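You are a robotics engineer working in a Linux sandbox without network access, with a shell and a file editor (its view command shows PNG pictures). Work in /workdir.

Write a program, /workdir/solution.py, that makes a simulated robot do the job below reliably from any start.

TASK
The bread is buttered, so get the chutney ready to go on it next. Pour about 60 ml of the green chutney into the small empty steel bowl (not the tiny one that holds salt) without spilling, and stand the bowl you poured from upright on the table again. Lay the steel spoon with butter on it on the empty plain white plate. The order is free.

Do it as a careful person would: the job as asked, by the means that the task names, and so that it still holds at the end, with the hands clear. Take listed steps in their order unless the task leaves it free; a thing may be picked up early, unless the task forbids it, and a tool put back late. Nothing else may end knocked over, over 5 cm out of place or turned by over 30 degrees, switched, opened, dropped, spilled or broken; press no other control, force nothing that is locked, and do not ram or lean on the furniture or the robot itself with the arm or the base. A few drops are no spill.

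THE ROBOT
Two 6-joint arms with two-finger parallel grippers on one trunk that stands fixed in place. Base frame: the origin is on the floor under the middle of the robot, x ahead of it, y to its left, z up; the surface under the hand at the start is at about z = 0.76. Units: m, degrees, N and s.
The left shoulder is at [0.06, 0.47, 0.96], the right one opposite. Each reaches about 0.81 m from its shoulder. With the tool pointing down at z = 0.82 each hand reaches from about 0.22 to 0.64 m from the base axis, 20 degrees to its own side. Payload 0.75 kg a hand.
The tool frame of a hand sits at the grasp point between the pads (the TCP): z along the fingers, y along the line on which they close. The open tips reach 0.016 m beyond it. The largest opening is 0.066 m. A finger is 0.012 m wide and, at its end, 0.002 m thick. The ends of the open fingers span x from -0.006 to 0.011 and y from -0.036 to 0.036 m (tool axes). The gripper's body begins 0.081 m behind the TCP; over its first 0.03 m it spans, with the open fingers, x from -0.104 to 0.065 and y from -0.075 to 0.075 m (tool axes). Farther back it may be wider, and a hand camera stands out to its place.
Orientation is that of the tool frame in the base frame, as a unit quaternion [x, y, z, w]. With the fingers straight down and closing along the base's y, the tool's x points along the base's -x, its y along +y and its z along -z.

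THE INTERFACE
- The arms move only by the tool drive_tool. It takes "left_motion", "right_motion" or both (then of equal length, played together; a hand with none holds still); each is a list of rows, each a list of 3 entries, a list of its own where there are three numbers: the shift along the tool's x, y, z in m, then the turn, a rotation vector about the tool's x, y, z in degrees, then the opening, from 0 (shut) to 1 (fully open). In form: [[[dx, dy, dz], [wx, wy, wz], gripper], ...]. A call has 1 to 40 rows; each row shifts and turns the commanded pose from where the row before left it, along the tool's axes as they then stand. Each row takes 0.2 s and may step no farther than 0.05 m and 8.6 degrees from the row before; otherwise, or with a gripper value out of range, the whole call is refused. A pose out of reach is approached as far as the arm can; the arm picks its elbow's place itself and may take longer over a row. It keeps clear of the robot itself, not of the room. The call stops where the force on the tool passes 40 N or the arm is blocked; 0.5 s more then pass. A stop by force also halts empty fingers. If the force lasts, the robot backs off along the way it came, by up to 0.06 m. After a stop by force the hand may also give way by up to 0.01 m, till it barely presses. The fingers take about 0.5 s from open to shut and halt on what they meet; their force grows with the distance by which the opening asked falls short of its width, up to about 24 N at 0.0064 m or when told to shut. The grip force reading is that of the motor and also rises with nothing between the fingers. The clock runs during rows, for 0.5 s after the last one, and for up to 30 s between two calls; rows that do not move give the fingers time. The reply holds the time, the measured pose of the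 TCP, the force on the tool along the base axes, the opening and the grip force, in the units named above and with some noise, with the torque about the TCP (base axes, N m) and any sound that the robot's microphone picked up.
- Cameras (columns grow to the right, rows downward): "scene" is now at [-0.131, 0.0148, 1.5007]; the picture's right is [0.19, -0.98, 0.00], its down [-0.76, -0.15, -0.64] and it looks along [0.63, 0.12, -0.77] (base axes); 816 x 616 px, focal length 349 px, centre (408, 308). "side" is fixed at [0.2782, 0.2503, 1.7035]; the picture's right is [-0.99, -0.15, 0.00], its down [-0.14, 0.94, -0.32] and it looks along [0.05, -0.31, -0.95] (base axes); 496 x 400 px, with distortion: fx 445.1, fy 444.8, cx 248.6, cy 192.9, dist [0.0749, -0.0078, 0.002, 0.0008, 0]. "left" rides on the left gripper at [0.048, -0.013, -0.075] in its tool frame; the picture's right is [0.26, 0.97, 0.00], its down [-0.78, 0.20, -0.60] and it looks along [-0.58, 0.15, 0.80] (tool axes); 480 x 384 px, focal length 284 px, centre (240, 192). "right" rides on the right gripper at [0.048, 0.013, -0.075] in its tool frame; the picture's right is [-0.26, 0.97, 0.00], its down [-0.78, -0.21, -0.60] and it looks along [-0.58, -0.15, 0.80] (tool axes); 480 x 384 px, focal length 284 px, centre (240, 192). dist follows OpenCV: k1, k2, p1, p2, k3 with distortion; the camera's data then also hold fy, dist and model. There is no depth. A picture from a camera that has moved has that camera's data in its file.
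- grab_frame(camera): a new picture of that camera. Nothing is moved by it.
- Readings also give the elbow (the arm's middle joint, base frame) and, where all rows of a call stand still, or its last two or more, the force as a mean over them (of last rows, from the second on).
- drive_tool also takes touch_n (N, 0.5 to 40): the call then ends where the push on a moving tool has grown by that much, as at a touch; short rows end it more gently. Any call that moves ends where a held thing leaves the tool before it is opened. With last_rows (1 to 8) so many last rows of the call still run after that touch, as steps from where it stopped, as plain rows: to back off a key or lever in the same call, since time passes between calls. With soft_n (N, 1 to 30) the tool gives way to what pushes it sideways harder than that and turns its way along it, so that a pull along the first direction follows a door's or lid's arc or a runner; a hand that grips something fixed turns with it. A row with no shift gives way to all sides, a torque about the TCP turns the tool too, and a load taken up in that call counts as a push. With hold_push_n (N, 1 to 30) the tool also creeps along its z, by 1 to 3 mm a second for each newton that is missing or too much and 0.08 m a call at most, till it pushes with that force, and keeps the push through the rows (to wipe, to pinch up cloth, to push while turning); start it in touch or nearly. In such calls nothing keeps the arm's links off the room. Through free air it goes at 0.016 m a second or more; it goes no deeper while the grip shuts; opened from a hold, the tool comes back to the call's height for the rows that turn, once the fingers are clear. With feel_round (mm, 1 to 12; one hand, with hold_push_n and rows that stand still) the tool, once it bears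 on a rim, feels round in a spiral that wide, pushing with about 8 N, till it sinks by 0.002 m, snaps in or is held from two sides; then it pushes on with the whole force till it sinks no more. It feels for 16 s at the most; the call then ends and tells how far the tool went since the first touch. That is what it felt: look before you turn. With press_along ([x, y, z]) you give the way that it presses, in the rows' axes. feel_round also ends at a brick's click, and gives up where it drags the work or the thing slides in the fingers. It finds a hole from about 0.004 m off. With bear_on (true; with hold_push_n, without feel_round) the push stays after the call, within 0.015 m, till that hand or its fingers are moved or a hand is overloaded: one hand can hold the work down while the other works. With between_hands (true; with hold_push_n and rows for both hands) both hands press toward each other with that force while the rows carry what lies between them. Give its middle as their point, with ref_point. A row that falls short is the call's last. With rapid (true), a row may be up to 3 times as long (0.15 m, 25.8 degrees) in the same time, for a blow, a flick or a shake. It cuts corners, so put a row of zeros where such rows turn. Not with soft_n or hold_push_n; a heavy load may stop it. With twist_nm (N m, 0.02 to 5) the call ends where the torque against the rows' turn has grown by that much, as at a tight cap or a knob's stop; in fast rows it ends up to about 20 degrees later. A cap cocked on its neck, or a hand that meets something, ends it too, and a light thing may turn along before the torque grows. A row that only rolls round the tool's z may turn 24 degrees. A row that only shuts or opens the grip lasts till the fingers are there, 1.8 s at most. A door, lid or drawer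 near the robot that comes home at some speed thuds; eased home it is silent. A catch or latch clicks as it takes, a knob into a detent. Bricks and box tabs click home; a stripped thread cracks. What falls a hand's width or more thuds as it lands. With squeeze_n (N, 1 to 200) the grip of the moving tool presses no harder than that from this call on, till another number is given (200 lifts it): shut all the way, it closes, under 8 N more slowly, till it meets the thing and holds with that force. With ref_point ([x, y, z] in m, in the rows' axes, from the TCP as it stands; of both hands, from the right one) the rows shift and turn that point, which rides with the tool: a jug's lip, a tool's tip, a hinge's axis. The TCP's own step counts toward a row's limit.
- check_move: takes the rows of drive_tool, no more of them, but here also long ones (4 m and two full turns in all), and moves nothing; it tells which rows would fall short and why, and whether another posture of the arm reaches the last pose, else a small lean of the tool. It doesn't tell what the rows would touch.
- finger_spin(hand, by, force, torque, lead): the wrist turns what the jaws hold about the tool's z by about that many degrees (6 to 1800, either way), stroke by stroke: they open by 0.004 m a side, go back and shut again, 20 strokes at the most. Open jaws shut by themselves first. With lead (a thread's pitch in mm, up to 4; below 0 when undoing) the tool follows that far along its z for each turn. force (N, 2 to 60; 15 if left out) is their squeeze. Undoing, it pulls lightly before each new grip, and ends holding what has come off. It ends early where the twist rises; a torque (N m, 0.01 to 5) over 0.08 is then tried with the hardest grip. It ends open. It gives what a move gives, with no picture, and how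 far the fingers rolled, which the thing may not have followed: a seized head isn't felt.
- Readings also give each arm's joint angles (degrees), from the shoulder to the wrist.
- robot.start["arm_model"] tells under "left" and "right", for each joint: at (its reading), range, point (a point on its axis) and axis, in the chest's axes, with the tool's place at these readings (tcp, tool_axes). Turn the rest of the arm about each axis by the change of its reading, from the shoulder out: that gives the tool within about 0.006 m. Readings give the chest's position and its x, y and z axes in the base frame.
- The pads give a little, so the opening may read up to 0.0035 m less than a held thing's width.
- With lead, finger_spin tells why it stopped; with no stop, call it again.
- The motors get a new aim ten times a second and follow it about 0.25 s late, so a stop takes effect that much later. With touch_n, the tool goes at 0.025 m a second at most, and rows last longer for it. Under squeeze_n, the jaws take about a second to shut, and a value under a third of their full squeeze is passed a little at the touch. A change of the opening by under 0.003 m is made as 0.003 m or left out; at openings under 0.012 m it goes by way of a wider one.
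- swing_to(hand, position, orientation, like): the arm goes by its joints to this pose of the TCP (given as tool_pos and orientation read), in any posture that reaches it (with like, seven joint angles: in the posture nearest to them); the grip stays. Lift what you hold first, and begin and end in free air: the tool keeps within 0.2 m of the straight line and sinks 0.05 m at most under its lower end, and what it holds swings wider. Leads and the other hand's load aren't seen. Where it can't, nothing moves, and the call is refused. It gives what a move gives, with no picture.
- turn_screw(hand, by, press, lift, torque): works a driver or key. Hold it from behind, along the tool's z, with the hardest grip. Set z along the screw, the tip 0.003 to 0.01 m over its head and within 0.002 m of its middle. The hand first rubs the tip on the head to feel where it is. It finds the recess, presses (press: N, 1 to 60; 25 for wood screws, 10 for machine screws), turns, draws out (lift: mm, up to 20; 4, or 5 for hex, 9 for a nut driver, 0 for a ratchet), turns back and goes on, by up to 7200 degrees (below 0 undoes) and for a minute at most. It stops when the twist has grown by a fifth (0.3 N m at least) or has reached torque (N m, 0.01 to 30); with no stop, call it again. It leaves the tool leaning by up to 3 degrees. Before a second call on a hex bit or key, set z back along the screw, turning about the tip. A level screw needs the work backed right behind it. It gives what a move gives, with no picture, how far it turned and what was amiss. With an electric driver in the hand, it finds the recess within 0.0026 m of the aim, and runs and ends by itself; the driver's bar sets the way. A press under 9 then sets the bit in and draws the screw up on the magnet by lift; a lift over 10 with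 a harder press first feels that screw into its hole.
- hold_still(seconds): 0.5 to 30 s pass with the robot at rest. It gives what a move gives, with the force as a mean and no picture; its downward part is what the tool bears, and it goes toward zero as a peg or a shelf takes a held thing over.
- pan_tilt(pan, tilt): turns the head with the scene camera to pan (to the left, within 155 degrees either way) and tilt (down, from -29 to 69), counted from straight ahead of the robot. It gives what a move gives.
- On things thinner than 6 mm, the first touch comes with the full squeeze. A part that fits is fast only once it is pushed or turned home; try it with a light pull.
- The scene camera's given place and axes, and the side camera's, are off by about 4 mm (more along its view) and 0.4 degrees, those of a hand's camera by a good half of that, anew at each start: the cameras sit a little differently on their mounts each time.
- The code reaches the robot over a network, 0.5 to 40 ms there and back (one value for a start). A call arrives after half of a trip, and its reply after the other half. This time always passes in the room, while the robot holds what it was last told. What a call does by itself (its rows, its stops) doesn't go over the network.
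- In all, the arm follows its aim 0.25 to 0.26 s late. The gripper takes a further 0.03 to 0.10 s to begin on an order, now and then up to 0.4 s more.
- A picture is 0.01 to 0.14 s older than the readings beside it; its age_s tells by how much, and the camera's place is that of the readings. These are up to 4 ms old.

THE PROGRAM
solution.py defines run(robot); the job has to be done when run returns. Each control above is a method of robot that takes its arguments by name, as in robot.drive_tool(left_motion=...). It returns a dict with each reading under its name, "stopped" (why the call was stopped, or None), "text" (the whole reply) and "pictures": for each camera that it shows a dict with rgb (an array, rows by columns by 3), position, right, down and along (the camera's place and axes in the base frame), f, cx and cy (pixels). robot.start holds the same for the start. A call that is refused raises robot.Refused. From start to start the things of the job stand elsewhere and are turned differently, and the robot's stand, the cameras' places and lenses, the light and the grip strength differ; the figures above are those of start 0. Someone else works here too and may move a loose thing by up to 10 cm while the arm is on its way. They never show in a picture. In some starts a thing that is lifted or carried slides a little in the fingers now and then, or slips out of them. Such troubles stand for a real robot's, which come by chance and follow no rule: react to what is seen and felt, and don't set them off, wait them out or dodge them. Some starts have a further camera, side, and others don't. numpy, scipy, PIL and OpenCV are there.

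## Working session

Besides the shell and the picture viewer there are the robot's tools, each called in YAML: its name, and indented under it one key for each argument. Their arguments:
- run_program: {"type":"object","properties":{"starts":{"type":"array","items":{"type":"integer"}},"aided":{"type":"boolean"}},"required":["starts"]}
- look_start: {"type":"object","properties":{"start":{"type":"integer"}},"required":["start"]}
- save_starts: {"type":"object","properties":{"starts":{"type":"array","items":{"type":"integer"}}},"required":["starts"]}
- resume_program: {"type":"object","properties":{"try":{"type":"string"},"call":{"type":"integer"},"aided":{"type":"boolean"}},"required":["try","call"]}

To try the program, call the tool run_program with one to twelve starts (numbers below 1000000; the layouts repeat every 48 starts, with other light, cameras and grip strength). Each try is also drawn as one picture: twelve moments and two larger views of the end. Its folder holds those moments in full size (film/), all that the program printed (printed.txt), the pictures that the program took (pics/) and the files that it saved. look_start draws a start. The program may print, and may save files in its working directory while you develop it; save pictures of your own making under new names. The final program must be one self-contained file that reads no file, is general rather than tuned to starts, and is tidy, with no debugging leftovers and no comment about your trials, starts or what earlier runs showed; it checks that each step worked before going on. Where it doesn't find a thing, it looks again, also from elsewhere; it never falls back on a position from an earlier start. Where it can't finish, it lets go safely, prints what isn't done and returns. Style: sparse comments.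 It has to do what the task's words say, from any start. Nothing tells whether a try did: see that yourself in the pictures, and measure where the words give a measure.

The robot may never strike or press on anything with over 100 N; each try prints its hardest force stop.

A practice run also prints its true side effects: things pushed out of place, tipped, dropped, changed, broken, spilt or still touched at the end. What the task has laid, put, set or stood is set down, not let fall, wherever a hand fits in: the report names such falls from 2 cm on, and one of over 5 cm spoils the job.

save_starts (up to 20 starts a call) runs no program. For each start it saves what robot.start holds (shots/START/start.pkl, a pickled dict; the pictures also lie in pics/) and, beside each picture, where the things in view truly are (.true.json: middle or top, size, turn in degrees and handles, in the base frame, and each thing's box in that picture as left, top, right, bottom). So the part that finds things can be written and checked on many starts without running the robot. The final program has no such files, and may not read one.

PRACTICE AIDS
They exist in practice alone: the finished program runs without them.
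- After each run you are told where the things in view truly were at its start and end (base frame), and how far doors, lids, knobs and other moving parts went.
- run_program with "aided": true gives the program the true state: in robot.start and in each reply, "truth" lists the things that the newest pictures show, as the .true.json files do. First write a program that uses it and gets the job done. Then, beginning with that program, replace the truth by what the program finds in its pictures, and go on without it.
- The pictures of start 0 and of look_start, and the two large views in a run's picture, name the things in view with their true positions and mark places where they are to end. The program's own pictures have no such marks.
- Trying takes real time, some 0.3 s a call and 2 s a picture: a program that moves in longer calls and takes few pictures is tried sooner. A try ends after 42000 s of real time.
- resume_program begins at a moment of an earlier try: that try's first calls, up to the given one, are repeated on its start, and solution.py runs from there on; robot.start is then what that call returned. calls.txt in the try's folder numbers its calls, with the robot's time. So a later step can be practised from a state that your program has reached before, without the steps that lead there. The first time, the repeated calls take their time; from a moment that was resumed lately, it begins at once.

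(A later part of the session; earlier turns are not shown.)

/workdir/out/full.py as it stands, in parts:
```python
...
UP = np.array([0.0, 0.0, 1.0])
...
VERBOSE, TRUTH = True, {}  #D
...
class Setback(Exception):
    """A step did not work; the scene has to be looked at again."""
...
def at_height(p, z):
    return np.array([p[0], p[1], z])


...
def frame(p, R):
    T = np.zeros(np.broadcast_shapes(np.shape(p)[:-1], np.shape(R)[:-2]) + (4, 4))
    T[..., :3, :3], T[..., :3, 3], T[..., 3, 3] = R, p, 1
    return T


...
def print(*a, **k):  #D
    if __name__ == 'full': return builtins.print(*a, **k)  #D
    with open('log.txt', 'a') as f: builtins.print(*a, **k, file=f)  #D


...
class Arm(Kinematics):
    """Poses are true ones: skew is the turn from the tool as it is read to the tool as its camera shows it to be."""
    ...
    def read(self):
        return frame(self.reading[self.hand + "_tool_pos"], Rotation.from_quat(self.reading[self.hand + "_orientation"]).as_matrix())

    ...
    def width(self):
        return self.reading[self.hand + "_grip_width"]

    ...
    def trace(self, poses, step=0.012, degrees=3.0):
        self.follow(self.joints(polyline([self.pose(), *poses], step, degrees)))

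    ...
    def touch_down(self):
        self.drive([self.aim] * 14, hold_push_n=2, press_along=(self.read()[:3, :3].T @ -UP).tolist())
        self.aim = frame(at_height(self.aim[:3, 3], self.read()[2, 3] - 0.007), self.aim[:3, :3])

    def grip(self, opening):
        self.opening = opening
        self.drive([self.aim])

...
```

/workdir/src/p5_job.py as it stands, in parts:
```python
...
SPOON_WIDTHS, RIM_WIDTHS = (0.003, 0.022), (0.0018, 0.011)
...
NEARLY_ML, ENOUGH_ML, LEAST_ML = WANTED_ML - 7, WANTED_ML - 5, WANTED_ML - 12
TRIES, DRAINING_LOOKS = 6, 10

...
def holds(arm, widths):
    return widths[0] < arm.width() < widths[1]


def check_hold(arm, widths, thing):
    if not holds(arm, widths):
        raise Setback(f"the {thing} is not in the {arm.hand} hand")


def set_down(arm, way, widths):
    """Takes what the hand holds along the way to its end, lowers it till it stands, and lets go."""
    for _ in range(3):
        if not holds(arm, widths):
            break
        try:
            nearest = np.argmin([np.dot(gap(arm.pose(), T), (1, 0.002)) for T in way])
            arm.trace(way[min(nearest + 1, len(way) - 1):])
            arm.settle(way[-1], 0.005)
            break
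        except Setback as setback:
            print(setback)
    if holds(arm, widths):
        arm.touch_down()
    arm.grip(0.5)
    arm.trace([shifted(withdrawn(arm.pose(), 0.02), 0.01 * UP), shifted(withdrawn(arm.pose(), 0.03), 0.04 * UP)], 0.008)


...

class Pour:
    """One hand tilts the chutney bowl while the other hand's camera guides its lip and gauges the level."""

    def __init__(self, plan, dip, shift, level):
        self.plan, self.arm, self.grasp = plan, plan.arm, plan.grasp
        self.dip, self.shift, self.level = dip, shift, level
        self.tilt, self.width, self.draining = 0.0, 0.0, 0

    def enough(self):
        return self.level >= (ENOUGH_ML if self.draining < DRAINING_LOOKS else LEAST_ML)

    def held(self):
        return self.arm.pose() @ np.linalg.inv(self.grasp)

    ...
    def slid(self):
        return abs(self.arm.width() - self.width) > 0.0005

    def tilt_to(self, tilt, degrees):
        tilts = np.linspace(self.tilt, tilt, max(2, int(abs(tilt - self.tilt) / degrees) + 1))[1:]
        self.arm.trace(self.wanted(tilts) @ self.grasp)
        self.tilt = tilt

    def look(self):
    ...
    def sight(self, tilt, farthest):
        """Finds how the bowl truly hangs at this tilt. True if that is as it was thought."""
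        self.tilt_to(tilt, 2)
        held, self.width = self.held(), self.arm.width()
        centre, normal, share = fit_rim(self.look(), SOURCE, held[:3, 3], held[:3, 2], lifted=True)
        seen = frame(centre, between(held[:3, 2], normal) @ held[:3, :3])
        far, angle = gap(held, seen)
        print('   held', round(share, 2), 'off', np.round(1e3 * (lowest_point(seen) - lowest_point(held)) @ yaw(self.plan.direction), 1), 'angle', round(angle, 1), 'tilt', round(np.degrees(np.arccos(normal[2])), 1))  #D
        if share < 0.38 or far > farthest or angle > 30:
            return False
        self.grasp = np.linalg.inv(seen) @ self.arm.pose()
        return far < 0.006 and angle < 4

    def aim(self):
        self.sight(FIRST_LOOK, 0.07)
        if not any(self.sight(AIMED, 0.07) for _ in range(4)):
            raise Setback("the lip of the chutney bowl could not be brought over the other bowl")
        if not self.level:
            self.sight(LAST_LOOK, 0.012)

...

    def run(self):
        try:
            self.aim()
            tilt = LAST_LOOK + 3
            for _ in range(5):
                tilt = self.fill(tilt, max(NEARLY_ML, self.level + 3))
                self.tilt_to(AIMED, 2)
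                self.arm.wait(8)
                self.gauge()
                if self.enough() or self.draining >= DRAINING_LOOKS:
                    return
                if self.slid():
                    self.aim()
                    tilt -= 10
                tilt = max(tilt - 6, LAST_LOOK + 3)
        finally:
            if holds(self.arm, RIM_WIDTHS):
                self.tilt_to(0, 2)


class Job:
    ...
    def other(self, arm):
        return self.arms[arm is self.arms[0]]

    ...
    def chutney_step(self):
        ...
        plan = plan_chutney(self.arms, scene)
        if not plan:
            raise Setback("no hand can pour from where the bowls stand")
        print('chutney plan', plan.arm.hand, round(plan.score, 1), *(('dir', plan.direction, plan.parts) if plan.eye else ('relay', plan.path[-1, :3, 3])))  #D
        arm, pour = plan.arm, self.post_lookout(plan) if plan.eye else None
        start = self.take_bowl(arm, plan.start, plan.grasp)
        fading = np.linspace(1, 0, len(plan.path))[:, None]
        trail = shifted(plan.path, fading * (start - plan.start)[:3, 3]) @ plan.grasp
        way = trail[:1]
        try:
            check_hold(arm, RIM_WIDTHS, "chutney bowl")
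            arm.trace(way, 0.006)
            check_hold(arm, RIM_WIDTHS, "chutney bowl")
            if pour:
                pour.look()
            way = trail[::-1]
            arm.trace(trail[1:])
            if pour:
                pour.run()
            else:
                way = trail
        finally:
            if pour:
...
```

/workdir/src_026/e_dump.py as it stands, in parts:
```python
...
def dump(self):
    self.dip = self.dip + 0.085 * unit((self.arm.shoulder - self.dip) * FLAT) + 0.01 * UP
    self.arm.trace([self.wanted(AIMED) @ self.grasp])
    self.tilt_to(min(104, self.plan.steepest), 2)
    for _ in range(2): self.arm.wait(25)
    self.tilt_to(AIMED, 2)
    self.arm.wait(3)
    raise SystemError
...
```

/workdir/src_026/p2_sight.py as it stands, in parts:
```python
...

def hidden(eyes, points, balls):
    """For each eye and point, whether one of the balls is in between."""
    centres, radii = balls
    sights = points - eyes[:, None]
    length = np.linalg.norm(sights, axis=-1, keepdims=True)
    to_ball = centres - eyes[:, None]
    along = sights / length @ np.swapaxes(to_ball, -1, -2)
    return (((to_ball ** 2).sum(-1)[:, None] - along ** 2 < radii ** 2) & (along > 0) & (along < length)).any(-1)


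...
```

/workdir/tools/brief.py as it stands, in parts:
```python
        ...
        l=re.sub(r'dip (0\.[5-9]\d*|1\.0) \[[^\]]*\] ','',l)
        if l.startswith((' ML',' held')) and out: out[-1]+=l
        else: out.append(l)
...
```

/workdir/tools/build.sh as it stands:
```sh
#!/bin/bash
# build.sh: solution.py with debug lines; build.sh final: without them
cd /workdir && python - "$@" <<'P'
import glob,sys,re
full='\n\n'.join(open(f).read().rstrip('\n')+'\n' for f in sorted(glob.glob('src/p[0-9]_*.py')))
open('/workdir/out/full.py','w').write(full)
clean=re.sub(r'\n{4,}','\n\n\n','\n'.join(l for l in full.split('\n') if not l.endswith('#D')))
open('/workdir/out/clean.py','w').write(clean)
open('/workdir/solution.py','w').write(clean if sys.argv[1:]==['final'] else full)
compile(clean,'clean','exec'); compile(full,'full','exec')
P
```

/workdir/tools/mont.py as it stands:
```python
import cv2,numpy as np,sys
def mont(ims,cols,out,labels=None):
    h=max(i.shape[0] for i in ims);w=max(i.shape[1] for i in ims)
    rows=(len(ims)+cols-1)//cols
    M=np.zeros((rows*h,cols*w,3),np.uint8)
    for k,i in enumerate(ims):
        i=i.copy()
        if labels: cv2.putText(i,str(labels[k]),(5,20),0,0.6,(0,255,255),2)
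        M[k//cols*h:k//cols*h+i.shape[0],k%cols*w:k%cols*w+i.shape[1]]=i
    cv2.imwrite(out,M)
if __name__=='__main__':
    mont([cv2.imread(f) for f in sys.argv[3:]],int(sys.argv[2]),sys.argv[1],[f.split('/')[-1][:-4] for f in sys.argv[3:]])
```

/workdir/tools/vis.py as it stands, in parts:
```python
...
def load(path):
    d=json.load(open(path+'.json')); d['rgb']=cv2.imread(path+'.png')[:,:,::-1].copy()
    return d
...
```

View /workdir/runs/027_start16/film.png

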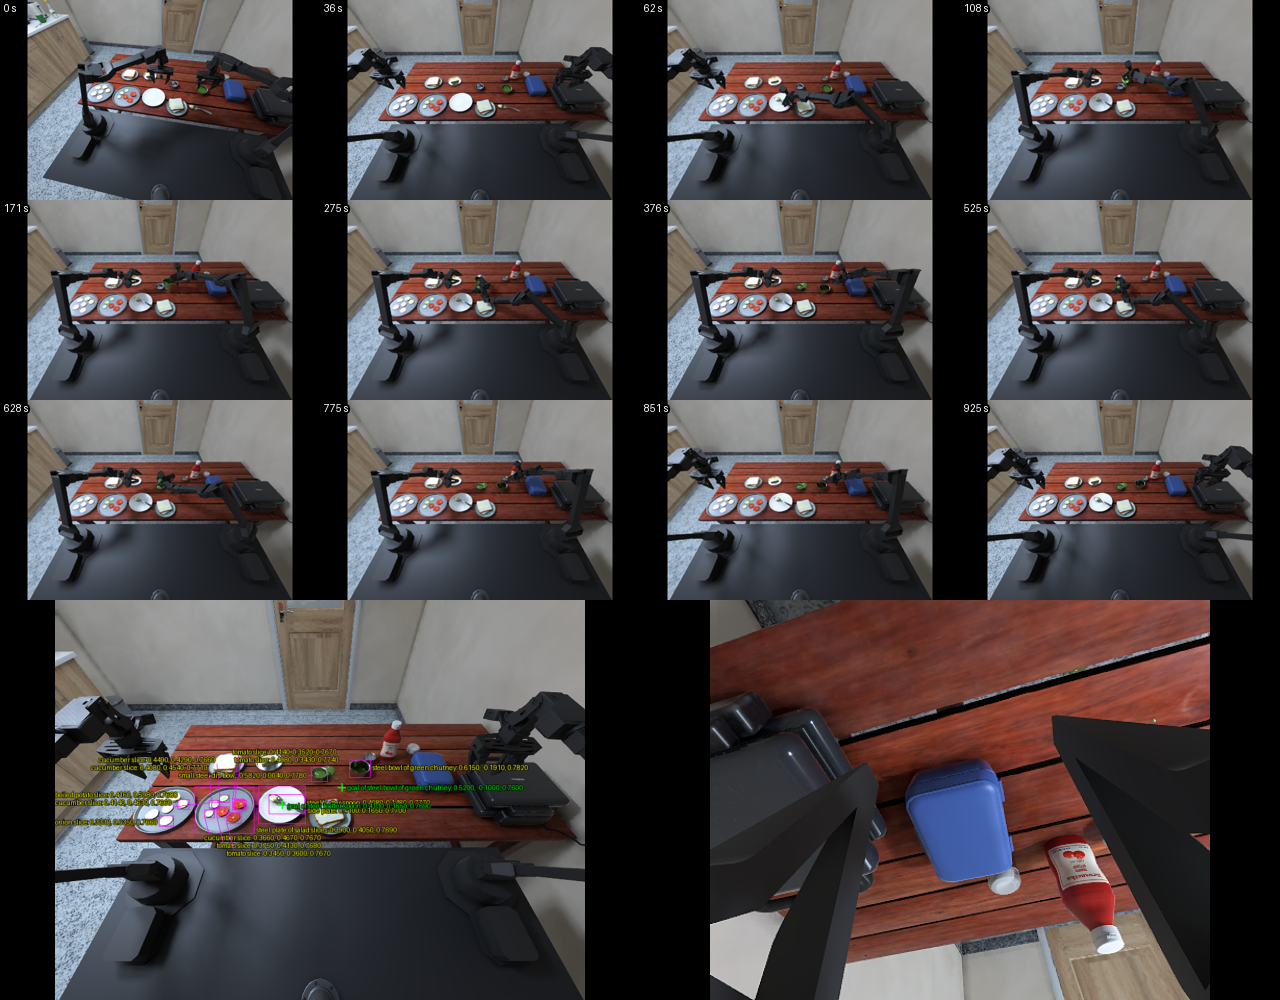

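```bash
cd /workdir; awk '/chutney plan/{n++} n==1' runs/027_start16/log.txt | cut -c1-210 | head -50; ls runs/027_start16/pics | head -40; sed -n 30,62p runs/027_start16/calls.txt | cut -c1-150
```

```text
chutney plan right -8.4 dir 150 [-5.6 -0.8 -0.5 -1.4 60.  96. ]
   t 86.2 left 29 miss [-4.  -4.4 -5. ] q [ -18.   27.   92.  -78.   41. -158.] lead [ 0.2  0.1 -0.6  0.3 -0.6 -0.4] F 16 w 0.066
   t 87.3 left 3 miss [-2.6 -6.2  1.7] q [ -18.   30.   93.  -84.   40. -150.] lead [ 0.4  0.1  0.4  0.1 -0.7  0.5] F 7 w 0.066
bowl left 0.0388 [0.5826 0.0084 0.7866] [-0.0118 -0.0119  0.9999] 0.93 expected [0.582 0.002 0.796]
   t 88.6 left 2 miss [-0.4 -2.5 -0.7] q [ -18.   31.   94.  -86.   39. -146.] lead [ 0.6 -0.1  0.5  0.4 -0.6  0.2] F 7 w 0.066
bowl left 0.0388 [0.5803 0.0068 0.788 ] [-0.0092  0.0011  1.    ] 0.91 expected [0.582 0.002 0.796]
   t 93.9 right 22 miss [ 1.5 -3.   0.4] q [  5.  28. 102.  62.  36. -83.] lead [ 0.2  0.6 -0.7 -0.  -0.7 -0.3] F 15 w 0.036
   vacated source 0.0 cm2
   vacated dip 0.0 cm2
   vacated plate 0.0 cm2
bowl right 0.0495 [ 0.5495 -0.2483  0.7978] [-0.0417  0.0438  0.9982] 0.51 expected [ 0.55  -0.244  0.804]
   true steel bowl of green chutney [0.549, -0.244, 0.782] tilt 0 yaw 87.0 [-1.8 -1.9 -2.6]
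   t 95.9 right 5 miss [ 0.1  0.5 -0.3] q [  9.  33. 101.  67.  30. -89.] lead [ 0.2  0.6 -0.8 -0.4 -0.6  0.3] F 16 w 0.036
bowl right 0.0495 [ 0.5468 -0.2458  0.801 ] [0.0017 0.0038 1.    ] 0.49 expected [ 0.5472 -0.2459  0.8014]
   true steel bowl of green chutney [0.549, -0.244, 0.782] tilt 0 yaw 87.0 [-2.2 -1.7 -2.9]
   t 97.7 right 5 miss [-0.3 -0.4 -1.3] q [ 11.  38.  96.  68.  28. -90.] lead [ 0.2  0.5 -0.9 -0.7 -0.3  0.9] F 16 w 0.036
   t 99.9 right 4 miss [-0.3  2.7 -4.6] q [ 11.  36.  96.  65.  30. -84.] lead [ 0.  -2.  -0.6 -0.9  0.2  1. ] F 11 w 0.009
LOOK 0 tilt 0.0 dip 0.9 [-0.2 -2.8 -1.3] w 0.009 model 
   t 104.9 right 21 miss [-0.  -2.4 -1.5] q [33. 41. 76.  7. 20. -0.] lead [ 0.3  0.6 -1.3 -0.8  0.3  1.1] F 22 w 0.0028
   t 107.8 right 12 miss [-0.4  1.1 -1.9] q [ 40.  48.  64. -54.  22.  46.] lead [ 0.1  0.3 -1.1  0.1  0.1 -0.3] F 21 w 0.0026
LOOK 1 tilt 25 dip 0.7 [-0.2 -0.   0.5] true tilt 70 lip [-60.  23.  -5.] w 0.0026 model [ 7. 10. 61.]
   held 0.44 off [-49.6 -23.1 -58.6] angle 47.0 tilt 71.3
   t 109.7 right 4 miss [0.3 0.3 1.6] q [ 42.  50.  62. -71.  24.  57.] lead [ 0.1  0.3 -0.9 -0.4  0.  -0.1] F 22 w 0.0024
LOOK 2 tilt 33 dip 0.72 [-0.3 -3.2 -1.6] true tilt 77 lip [-73.  12.  -2.] w 0.0024 model [ 3. -0. 53.]
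   held 0.57 off [-94.    8.7 -59. ] angle 49.2 tilt 77.3
   t 111.1 right 1 miss [-0.3 -0.5 -1.6] q [ 42.  50.  62. -72.  25.  58.] lead [ 0.   0.2  0.1  0.1 -0.3 -0.3] F 5 w 0.0024
LOOK 3 tilt 33 dip 0.71 [-0.3 -2.2 -1. ] true tilt 78 lip [-75.  12.  -6.] w 0.0024 model [ 3.  0. 49.]
   held 0.59 off [-96.5  -9.9 -52. ] angle 57.0 tilt 65.1
   t 112.3 right 1 miss [-0.3  1.6  0.7] q [ 42.  50.  62. -71.  25.  57.] lead [ 0.1 -2.4 -0.6 -1.  -0.4  0.9] F 9 w 0.0024
LOOK 4 tilt 33 dip 0.69 [-0.4 -2.6 -1.3] true tilt 77 lip [-73.  11.  -3.] w 0.0024 model [ 4. -1. 52.]
   held 0.47 off [-63.6 -15.9 -50. ] angle 44.3 tilt 76.4
   t 113.7 right 1 miss [-1.7  2.6 -0.9] q [ 42.  50.  62. -71.  24.  57.] lead [-0.1 -2.4  0.  -0.  -0.2  0. ] F 16 w 0.0024
LOOK 5 tilt 33 dip 0.7 [-0.4 -1.9 -0.8] true tilt 77 lip [-71.  11.  -5.] w 0.0024 model [ 6. -1. 50.]
   held 0.5 off [-64.8 -12.2 -49.3] angle 39.1 tilt 70.4
   t 118.0 right 16 miss [ 1.  -0.7 -1.6] q [33. 41. 76.  6. 21.  1.] lead [-0.1 -2.4  0.2  0.4  0.1 -0.3] F 24 w 0.0024
   t 123.1 right 22 miss [1.2 0.2 5.2] q [ 11.  36.  96.  66.  29. -86.] lead [ 0.1  0.8  0.2 -0.4 -0.6  0.2] F 7 w 0.0036
   t 123.8 right 1 miss [ 1.4 -0.7  2.1] q [ 11.  36.  96.  67.  29. -87.] lead [ 0.2  1.  -0.  -1.2 -0.4  0.7] F 9 w 0.0036
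   t 130.4 right 9 miss [-0.8  0.3 -2.2] q [  9.  28.  99.  56.  33. -76.] lead [-0.1 -2.2 -0.  -1.1  0.4  1. ] F 16 w 0.0326
the lip of the chutney bowl could not be brought over the other bowl
   t 136.9 left 27 miss [ 0.9  0.8 -3.7] q [  1. -24. 112.  -1.  90.   1.] lead [-0.5 -1.3  0.3  1.3  0.3 -0.5] F 13 w 0.066
   t 141.7 right 21 miss [-1.  -3.5 -0.5] q [ -1. -26. 113.  -0.  89.   0.] lead [ 0.5 -0.6 -0.8 -0.8  1.   0.5] F 14 w 0.0656
round 0.0495 0.76 [ 0.55  -0.234  0.804]
round 0.0388 0.57 [0.582 0.002 0.796]
round 0.0993 0.54 [0.414 0.166 0.78 ]
spoon score 0.85 [0.414 0.142 0.769] 60
spoon score 0.89 [0.404 0.136 0.778] 61.99999999999999
   true steel bowl of green chutney [0.55, -0.234, 0.782] tilt 0 yaw 85.0 [ 0.  0. 22.]
   true small steel dip bowl [0.582, 0.004, 0.778] tilt 0 yaw 141.0 [ 0. -2. 18.]
000_left.json
000_left.png
000_right.json
000_right.png
000_scene.json
000_scene.png
000_side.json
000_side.png
005_scene.json
005_scene.png
008_scene.json
008_scene.png
009_right.json
009_right.png
011_right.json
011_right.png
023_scene.json
023_scene.png
026_scene.json
026_scene.png
027_right.json
027_right.png
029_right.json
029_right.png
037_scene.json
037_scene.png
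047_scene.json
047_scene.png
049_scene.json
049_scene.png
053_left.json
053_left.png
055_left.json
055_left.png
058_scene.json
058_scene.png
059_right.json
059_right.png
061_right.json
061_right.png
30 58.2 s drive_tool
31 59.1 s drive_tool
32 62.4 s drive_tool
33 63.3 s drive_tool
34 65.6 s drive_tool
35 72.0 s drive_tool
36 73.0 s pan_tilt
37 73.0 s grab_frame
38 76.3 s pan_tilt
39 76.4 s grab_frame
40 86.2 s drive_tool
41 87.3 s drive_tool
42 87.4 s grab_frame
43 88.6 s drive_tool
44 88.6 s grab_frame
45 93.9 s drive_tool
46 93.9 s grab_frame
47 94.0 s grab_frame
48 95.9 s drive_tool
49 95.9 s grab_frame
50 97.7 s drive_tool
51 98.6 s drive_tool
52 99.9 s drive_tool
53 100.0 s grab_frame
54 104.9 s drive_tool
55 107.8 s drive_tool
56 107.8 s grab_frame
57 109.7 s drive_tool
58 109.7 s grab_frame
59 111.1 s drive_tool
60 111.1 s grab_frame
61 112.3 s drive_tool
62 112.4 s grab_frame
```

```bash
cd /workdir; awk '/chutney plan/{n++} n==0' runs/027_start16/log.txt | cut -c1-210 | head -40; cat tools/show.py; cat tools/strip.py
```

```text
   resync [-0.4  0.   0.   0.   0.   0. ]
   t 4.8 left 21 miss [0.  0.2 1.4] q [  1. -26. 112.  -1.  89.   1.] lead [-0.5 -0.6  0.1  1.2  0.  -1.1] F 13 w 0.066
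   t 8.7 right 17 miss [-0.6 -0.2  1.5] q [ -1. -25. 112.   1.  90.  -1.] lead [ 0.5 -0.8  0.3 -0.7  0.3  0.4] F 14 w 0.066
round 0.0495 0.86 [ 0.55  -0.244  0.804]
round 0.0388 0.82 [0.582 0.002 0.796]
round 0.0993 0.54 [0.416 0.166 0.78 ]
spoon score 0.88 [ 0.358 -0.234  0.769] 80
spoon score 0.96 [ 0.358 -0.232  0.769] 76.0
   true steel butter spoon [0.353, -0.231, 0.766] tilt 5 yaw 77.0 [ 5. -1.  3.]
   true side plate [0.41, 0.165, 0.77] tilt 0 yaw -90.0 [ 6.  1. 10.]
spoon plan right -2.8 grasp [-0.038   0.      0.0081] [ 0.6428  0.     -0.766 ] [-0.766   0.     -0.6428] rest [0.41   0.1556 0.782 ] 60
   t 17.6 right 24 miss [1.9 0.6 2.7] q [  16.   11.  138.   79.   35. -128.] lead [ 0.3  0.8  0.5  0.3 -0.9 -0.3] F 7 w 0.043
   vacated spoon 0.0 cm2
   vacated plate 0.0 cm2
   vacated source 0.0 cm2
   vacated dip 0.0 cm2
spoon score 0.64 [ 0.348 -0.256  0.769] 82.0
aside -0.0001 along -0.0257
   t 19.1 right 3 miss [-1.   0.6 -0.1] q [  17.   16.  139.   87.   33. -139.] lead [ 0.   1.   0.2 -0.5 -0.6 -0. ] F 6 w 0.043
spoon score 0.66 [ 0.3421 -0.262   0.769 ] 80.0
aside 0.0056 along -0.033
   t 20.2 right 2 miss [-0.3  0.7  0.7] q [  17.   19.  139.   91.   33. -144.] lead [-0.1  1.1  0.4  0.6  0.3 -1. ] F 6 w 0.043
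   t 30.0 right 9 miss [-2.4  1.6 -2.2] q [  14.   -1.  140.   64.   41. -113.] lead [-0.  -1.2 -0.6 -0.7  0.2  0.9] F 11 w 0.033
the right arm was stopped: stopped in row 6 (right hand): the held thing left the tool; the commanded pose is now the measured one
   t 34.7 right 21 miss [-1.5 -1.7  0.2] q [ -0. -26. 113.   0.  89.   0.] lead [ 0.4 -0.4 -1.2 -0.7  0.8  0.8] F 10 w 0.066
round 0.0495 0.86 [ 0.55  -0.244  0.804]
round 0.0388 0.83 [0.582 0.002 0.796]
round 0.0993 0.54 [0.416 0.166 0.78 ]
spoon score 0.89 [ 0.358 -0.238  0.769] 70
spoon score 0.98 [ 0.356 -0.238  0.769] 74.0
   true steel butter spoon [0.351, -0.237, 0.766] tilt 5 yaw 74.0 [ 5. -1.  3.]
   true side plate [0.41, 0.165, 0.77] tilt 0 yaw -90.0 [ 6.  1. 10.]
spoon plan right -2.5 grasp [-0.038   0.      0.0081] [ 0.6428  0.     -0.766 ] [-0.766   0.     -0.6428] rest [0.41   0.1556 0.782 ] 60
   t 43.8 right 24 miss [ 1.1 -1.8 -2.5] q [  16.   10.  140.   81.   33. -130.] lead [ 0.1  0.7  0.5  0.5 -0.2 -0.6] F 7 w 0.043
   vacated spoon 0.0 cm2
   vacated plate 0.0 cm2
   vacated source 0.0 cm2
   vacated dip 0.0 cm2
spoon score 0.67 [ 0.344 -0.26   0.769] 78.0
aside 0.0028 along -0.0245
import sys,glob,os; sys.path.insert(0,'/workdir/tools')
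from mont import *
# show.py run cols scale [patterns...]
run=glob.glob(f'/workdir/runs/{sys.argv[1]}*')[0]; cols=int(sys.argv[2]); sc=float(sys.argv[3])
fs=[]
for p in (sys.argv[4:] or ['']):
    fs+=[f for f in sorted(glob.glob(f'{run}/pics/*{p}*.png')) if p.startswith('000') or not os.path.basename(f).startswith('000')]
mont([cv2.resize(cv2.imread(f),None,fx=sc,fy=sc,interpolation=cv2.INTER_CUBIC if sc>1 else cv2.INTER_AREA) for f in fs],cols,'/workdir/out/a.png',[os.path.basename(f)[:-4] for f in fs])
print(len(fs))
from logs import *
# strip.py RUN:i,j,k ... [zoom up]
ims=[];names=[]
import os
zoom=float(os.environ.get('Z',2)); up=float(os.environ.get('U',.05)); size=eval(os.environ.get('S','320,360')); cols=int(os.environ.get('C',6))
for a in sys.argv[1:]:
    run,idx=a.split(':'); L=frames(run)
    for i in map(int,idx.split(',')):
        im,draw=upright(L[i],size,zoom,up); ims.append(im); names.append(f"{run[4:]} {i} t{L[i]['tilt']:.0f}")
mont(ims,cols,'/workdir/out/a.png',names)
```

```bash
cd /workdir; ls runs/027_start16/pics | sed -n 40,60p | tr '\n' ' '; python tools/show.py 027_start16 3 0.85 059_ 061_ 065_ 068_ 070_ 011_; cd tools; python -c "
import pickle
L=pickle.load(open('/workdir/runs/027_start16/log.pkl','rb'))
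print(L[0]['truth']['steel bowl of green chutney'])
"; cd ..; for f in runs/02[4-7]*/log.txt; do echo $f $(grep -A1 "^LOOK [0-9]* tilt 0.0" $f | grep -o "w [0-9.]*" | tr '\n' ' ') $(grep "^chutney plan" $f | grep -v relay | sed 's/.*\[//' | awk '{print $(NF-2), $(NF-1)}' | tr '\n' ' '); done
```

```text
061_right.png 066_left.json 066_left.png 070_left.json 070_left.png 072_left.json 072_left.png 074_left.json 074_left.png 076_left.json 076_left.png 079_left.json 079_left.png 092_scene.json 092_scene.png 096_left.json 096_left.png 098_left.json 098_left.png 100_scene.json 100_scene.png 4
{'name': 'steel bowl of green chutney', 'centre': [0.553, -0.238, 0.784], 'size': [0.1, 0.098, 0.044], 'yaw': 80.0, 'tilt': 4, 'foot_top_z': [0.757, 0.811]}
runs/024_start12/log.txt w 0.0053 60. 96.
runs/024_start14/log.txt w 0.0041 w 0.0041 47. 104.
runs/024_start23/log.txt w 0.0037 w 0.0037 w 0.0037 w 0.0037 47. 104. 47. 104.
runs/024_start29/log.txt w 0.0049 w 0.0049 61. 96.
runs/024_start4/log.txt w 0.0056 w 0.0056 59. 112.
runs/025_start23/log.txt w 0.0037 w 0.0037 47. 104.
runs/026_start10/log.txt w 0.004 w 0.004 9. 104.
runs/026_start11/log.txt w 0.0046 w 0.0046 47. 104.
runs/026_start2/log.txt w 0.0044 w 0.0044 60. 104.
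runs/026_start3/log.txt w 0.0035 w 0.0043 9. 104.
runs/026_start4/log.txt w 0.0046 w 0.0046 35. 104.
runs/026_start5/log.txt w 0.0049 w 0.0048 60. 104.
runs/026_start8/log.txt w 0.004 w 0.004 34. 104.
runs/026_start9/log.txt w 0.0046 w 0.0046 9. 104.
runs/027_start16/log.txt w 0.009 w 0.0028 w 0.005 w 0.005 w 0.004 w 0.004 w 0.005 w 0.0048 w 0.0052 w 0.0052 w 0.0044 w 0.0036 60. 96. 60. 96. 60. 96. 60. 96. 84. 112. 60. 96.
runs/027_start18/log.txt w 0.0042 w 0.0042 21. 112.
runs/027_start22/log.txt w 0.0044 w 0.0044 34. 104.
runs/027_start23/log.txt w 0.0037 w 0.0037 47. 104.
runs/027_start24/log.txt w 0.0048 w 0.0048 61. 96.
runs/027_start28/log.txt w 0.0047 w 0.0047 60. 96.
runs/027_start30/log.txt w 0.0041 w 0.0041 47. 104.
runs/027_start31/log.txt w 0.0042 w 0.0042 47. 104.
runs/027_start49/log.txt w 0.0051 73. 104.
runs/027_start62/log.txt w 0.0036 w 0.0036 47. 104.
runs/027_start74/log.txt w 0.0039 w 0.0039 47. 104.
runs/027_start77/log.txt w 0.0046 w 0.0046 61. 96.
```

View /workdir/out/a.png

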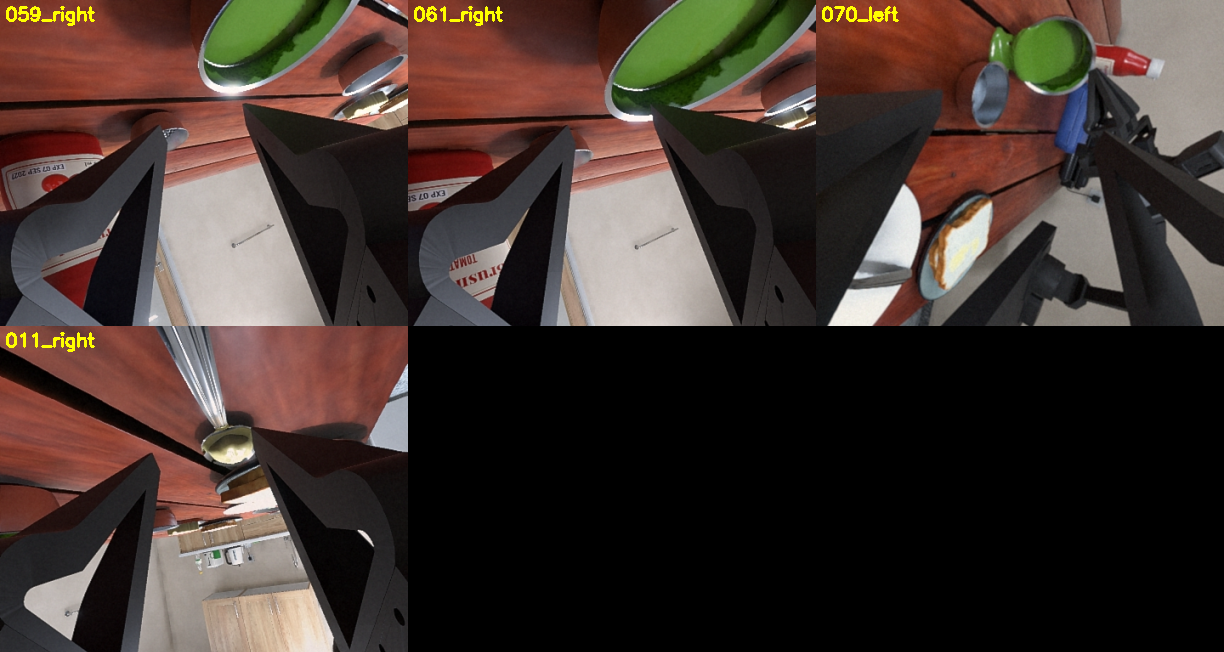

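```bash
cd /workdir; cat > src/e14.py <<'E'

def run(robot):
    arm = Arm(robot_start(robot), "right")
E
python - <<'P'
s='''
def run(robot):
    r = robot.start
    def show(tag, r):
        t = [t for t in robot.grab_frame(camera="right").get("truth", []) if "chutney" in t["name"]]
        builtins.print(tag, r["time_s"], r["stopped"], "w", r["right_grip_width"], "gf", r["right_gripper_force"], "z", r["right_tool_pos"][2], "F", r["right_wrist_force"], t and (t[0]["centre"], t[0]["tilt"], t[0]["yaw"]))
    show("start", r)
    R = Rotation.from_quat(r["right_orientation"]).as_matrix()
    up = (R.T @ UP)
    r = robot.drive_tool(right_motion=[[[0,0,0],[0,0,0],0]]); show("grip", r)
    for k in range(4):
        r = robot.drive_tool(right_motion=[[(up*0.004).tolist(),[0,0,0],0]]*2); show("lift", r)
    for k in range(2):
        r = robot.hold_still(seconds=1); show("hold", r)
'''
open('/workdir/src/e14.py','w').write(s)
P
(cat out/full.py; cat src/e14.py) > solution.py
```

```text
(no output)
```

resume_program:
  try: "027_start16"
  call: 50
  aided: true

```text
start 16: the program ran to its end; ended at 106 s after 15 calls; force stops 0; side effects: chutney bowl is still touched; picture: runs/028_start16/film.png
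truly, at the start (base frame, m): steel bowl of green chutney middle [0.549, -0.244, 0.782], turned 87.0 degrees; small steel dip bowl middle [0.582, 0.004, 0.778], turned 141.0 degrees; plank table top [0.52, -0.1, 0.76], turned -90.0 degrees; steel butter spoon middle [0.353, -0.231, 0.766], turned 77.0 degrees; side plate middle [0.41, 0.165, 0.77], turned -90.0 degrees; butter-smeared bread slice middle [0.362, -0.033, 0.786]; bread slice middle [0.348, -0.038, 0.773]; speckled side plate middle [0.346, -0.04, 0.769], turned -90.0 degrees; tomato slice middle [0.408, 0.343, 0.774], turned -15.0 degrees; tomato slice middle [0.345, 0.36, 0.767], turned 33.0 degrees; tomato slice middle [0.414, 0.352, 0.767], turned -7.0 degrees; tomato ketchup bottle flip lid middle [0.725, -0.35, 0.96], turned to -0.0 degrees (shut 0.0, open 150.0); tiny steel salt bowl middle [0.702, -0.255, 0.774], turned -90.0 degrees; steel plate of salad slices middle [0.39, 0.405, 0.769], turned -90.0 degrees; tomato slice middle [0.375, 0.413, 0.768], turned 171.0 degrees; tomato ketchup bottle middle [0.725, -0.35, 0.858], turned -98.0 degrees
truly, at the end (base frame, m): steel bowl of green chutney middle [0.548, -0.244, 0.792], turned 82.0 degrees; small steel dip bowl middle [0.582, 0.004, 0.778], turned 141.0 degrees; plank table top [0.52, -0.1, 0.76], turned -90.0 degrees; steel butter spoon middle [0.408, 0.148, 0.777], turned 59.0 degrees; side plate middle [0.41, 0.165, 0.77], turned -90.0 degrees; tiny steel salt bowl middle [0.702, -0.255, 0.774], turned -90.0 degrees; tomato ketchup bottle middle [0.725, -0.35, 0.858], turned -98.0 degrees; block of soft butter middle [0.685, 0.261, 0.777]; steel butter dish middle [0.685, 0.26, 0.767], turned -90.0 degrees; tomato ketchup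 bottle flip lid middle [0.725, -0.35, 0.96], turned to -0.0 degrees (shut 0.0, open 150.0); lunch box lid middle [0.58, -0.523, 0.827], turned to -0.0 degrees (shut 0.0, open 105.0); lunch box middle [0.58, -0.52, 0.782], turned -2.0 degrees; dial middle [0.74, -0.48, 0.808], turned to 0.0 degrees (shut 0.0, open 355.0); kitchen timer middle [0.74, -0.48, 0.777], turned -90.0 degrees; tomato slice middle [0.408, 0.343, 0.774], turned -15.0 degrees; tomato slice middle [0.414, 0.352, 0.767], turned -7.0 degrees
truly, parts that move: tomato ketchup bottle flip lid turns from 0 (shut) to 150 (open) degrees: -0 at the start, -0 to -0 on the way, -0 at the end; lunch box lid turns from 0 (shut) to 105 (open) degrees: -0 at the start, -0 to -0 on the way, -0 at the end; dial turns from 0 (shut) to 355 (open) degrees: 0 at the start, 0 to 0 on the way, 0 at the end
start 97.7 None w 0.036 gf 0.0 z 0.7997 F [-13.0, -4.1, 6.5] ([0.549, -0.244, 0.782], 0, 87.0)
grip 98.8 None w 0.005 gf 28.7 z 0.7999 F [-13.1, -2.2, 5.4] ([0.553, -0.242, 0.782], 0, 82.0)
lift 99.8 None w 0.005 gf 28.8 z 0.7999 F [-4.9, -0.1, -1.1] ([0.553, -0.242, 0.783], 1, 82.0)
lift 100.7 None w 0.005 gf 29.0 z 0.8003 F [5.4, 1.8, -7.6] ([0.551, -0.243, 0.783], 2, 82.0)
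lift 101.6 None w 0.005 gf 28.8 z 0.8021 F [16.2, 3.0, -12.0] ([0.549, -0.244, 0.785], 2, 82.0)
lift 102.6 None w 0.005 gf 28.7 z 0.809 F [9.6, 2.9, -12.6] ([0.549, -0.244, 0.791], 2, 82.0)
hold 104.1 None w 0.005 gf 28.9 z 0.8095 F [11.7, 2.6, -12.0] ([0.549, -0.244, 0.792], 2, 82.0)
hold 105.6 None w 0.005 gf 28.5 z 0.8099 F [10.9, 1.7, -11.2] ([0.548, -0.244, 0.792], 2, 82.0)
```

```bash
cd /workdir; ls runs/028_start16/pics | tr '\n' ' '; python - <<'P'
import sys,glob; sys.path.insert(0,'/workdir/tools')
from mont import *
fs=sorted(glob.glob('/workdir/runs/028_start16/pics/*right.png'))
fs=[fs[2],fs[-1],'/workdir/runs/027_start16/pics/066_left.png']
mont([cv2.imread(f) for f in fs],3,'/workdir/out/a.png',[f[-14:] for f in fs])
P
```

```text
064_right.json 064_right.png 066_right.json 066_right.png 069_right.json 069_right.png 071_right.json 071_right.png 073_right.json 073_right.png 075_right.json 075_right.png 077_right.json 077_right.png 080_right.json 080_right.png 
```

View /workdir/out/a.png

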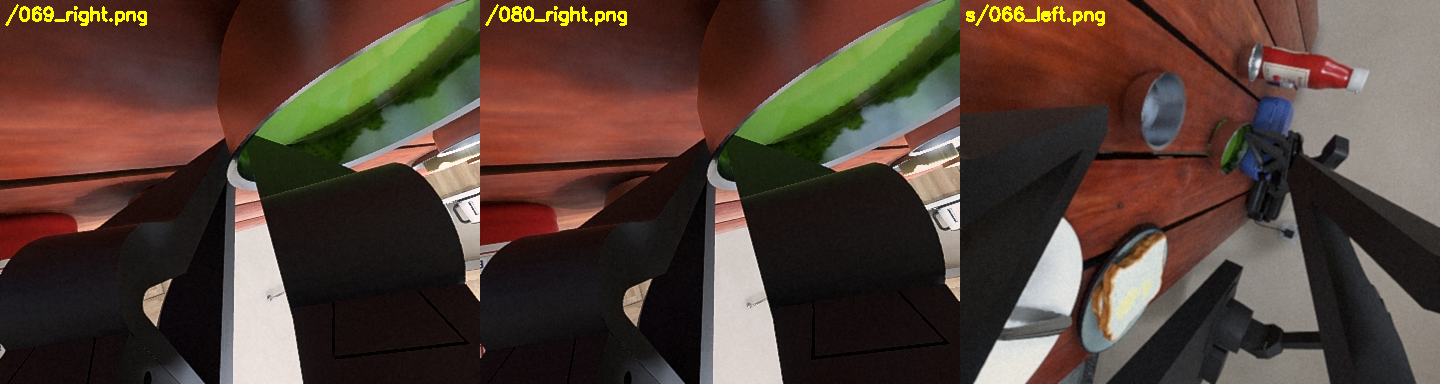

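```bash
cd /workdir; python - <<'P'
import re
p='src/p2_sight.py'; s=open(p).read()
s=s.replace('''def hidden(eyes, points, balls):''','''def green_patch(camera):
    _, labels, stats, _ = cv2.connectedComponentsWithStats(cv2.morphologyEx((camera.green > 0.12).astype(np.uint8), cv2.MORPH_OPEN, np.ones((7, 7))))
    return labels == 1 + np.argmax(np.r_[stats[1:, cv2.CC_STAT_AREA], 0])


def patch_shift(a, b):
    """How many pixels the one patch lies from the other."""
    if not (a.any() and b.any()):
        return np.inf if (a | b).any() else 0.0
    return max(np.percentile(distance_transform_edt(~one)[other], 85) for one, other in ((a, b), (b, a)))


def hidden(eyes, points, balls):''')
open(p,'w').write(s)

p='src/p5_job.py'; s=open(p).read()
s=s.replace("TRIES, DRAINING_LOOKS = 6, 10","SLID_WIDTH, SLID_PIXELS = 0.0005, 22\nTRIES, DRAINING_LOOKS = 8, 10")
s=s.replace('''def set_down(arm, way, widths):
    """Takes what the hand holds along the way to its end, lowers it till it stands, and lets go."""''','''def set_down(arm, way, widths, press=True):
    """Takes what the hand holds along the way to its end, lowers it till it stands, and lets go."""''')
s=s.replace('''    if holds(arm, widths):
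        arm.touch_down()
    arm.grip(0.5)''','''    if press and holds(arm, widths):
        z0 = arm.read()[2, 3]  #D
        arm.touch_down()
        print('   touch_down', round(1e3 * (arm.read()[2, 3] - z0), 1))  #D
    arm.grip(0.5)''')
s=s.replace('''class Pour:
''','''class Hold:
    """How the chutney bowl sits in the fingers, as they feel it and as their camera sees it."""

    def __init__(self, arm):
        check_hold(arm, RIM_WIDTHS, "chutney bowl")
        self.arm, self.width, self.patch, self.shift = arm, arm.width(), green_patch(arm.look()), 0.0

    def firm(self):
        return abs(self.arm.width() - self.width) <= SLID_WIDTH and self.shift <= SLID_PIXELS

    def check(self):
        self.shift = patch_shift(self.patch, green_patch(self.arm.look()))
        print('HOLD', self.width, self.arm.width(), 'px', round(self.shift, 1), 'area', self.patch.sum(), 'tilt', TRUTH.get('steel bowl of green chutney', {}).get('tilt'))  #D
        if not self.firm():
            raise Setback("the chutney bowl has slid in the fingers")


class Pour:
''')
s=s.replace("return abs(self.arm.width() - self.width) > 0.0005","return abs(self.arm.width() - self.width) > SLID_WIDTH")
s=s.replace('''        self.tilt_to(tilt, 2)
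        held, self.width = self.held(), self.arm.width()
''','''        self.tilt_to(tilt, 2)
        slid, held, self.width = self.slid(), self.held(), self.arm.width()
''')
s=s.replace('''        if share < 0.38 or far > farthest or angle > 30:
            return False
''','''        if share < 0.38 or far > farthest or angle > 30:
            if slid:
                raise Setback("the chutney bowl has swung in the fingers")
            return False
''')
s=s.replace('''    def run(self):
        try:
            self.aim()''','''    def run(self):
        self.width = self.arm.width()
        try:
            self.aim()''')
old=s[s.index("        way = trail[:1]\n"):s.index("        if pour:\n            plan.eye.rise")]
new='''        way, hold = trail[::-1], None
        try:
            hold = Hold(arm)
            arm.trace(trail[:1], 0.006)
            hold.check()
            if pour:
                pour.look()
            for stretch in np.array_split(trail[1:], 1 + len(trail) // 10):
                arm.trace(stretch)
                hold.check()
            if pour:
                pour.run()
            else:
                way = trail
        finally:
            if pour:
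                self.poured, self.filled = pour.level, pour.enough()
                pickle.dump(LOG, open('log.pkl', 'wb'))  #D
            # A bowl that has slid hangs lower, and pressing on its rim would tip it.
            low = frame(at_height(way[-1][:3, 3], (start @ plan.grasp)[2, 3] + 0.009), way[-1][:3, :3])
            set_down(arm, [*way, low], RIM_WIDTHS, press=hold and hold.firm())
'''
s=s.replace(old,new)
open(p,'w').write(s)
p='tools/brief.py'; s=open(p).read()
s=s.replace("if l.startswith((' ML',' held')) and out: out[-1]+=l","if l.startswith('HOLD') and out and out[-1].startswith('HOLD'): w=l.split(); out[-1]+=f' | {w[2]} {w[4]} t{w[-1]}'\n        elif l.startswith((' ML',' held',' touch_down')) and out: out[-1]+=l")
open(p,'w').write(s)
P
bash tools/build.sh; grep -n "def chutney_step" -A42 src/p5_job.py | tail -32
```

```text
278-        start = self.take_bowl(arm, plan.start, plan.grasp)
279-        fading = np.linspace(1, 0, len(plan.path))[:, None]
280-        trail = shifted(plan.path, fading * (start - plan.start)[:3, 3]) @ plan.grasp
281-        way, hold = trail[::-1], None
282-        try:
283-            hold = Hold(arm)
284-            arm.trace(trail[:1], 0.006)
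285-            hold.check()
286-            if pour:
287-                pour.look()
288-            for stretch in np.array_split(trail[1:], 1 + len(trail) // 10):
289-                arm.trace(stretch)
290-                hold.check()
291-            if pour:
292-                pour.run()
293-            else:
294-                way = trail
295-        finally:
296-            if pour:
297-                self.poured, self.filled = pour.level, pour.enough()
298-                pickle.dump(LOG, open('log.pkl', 'wb'))  #D
299-            # A bowl that has slid hangs lower, and pressing on its rim would tip it.
300-            low = frame(at_height(way[-1][:3, 3], (start @ plan.grasp)[2, 3] + 0.009), way[-1][:3, :3])
301-            set_down(arm, [*way, low], RIM_WIDTHS, press=hold and hold.firm())
302-        if pour:
303-            plan.eye.rise(0.04)
304-        return False
305-
306-    def post_lookout(self, plan):
307-        eye, dip = plan.eye, self.scene.dip
308-        self.travel(eye, shifted(plan.lookout, 0.04 * UP))
309-        eye.trace([plan.lookout])
```

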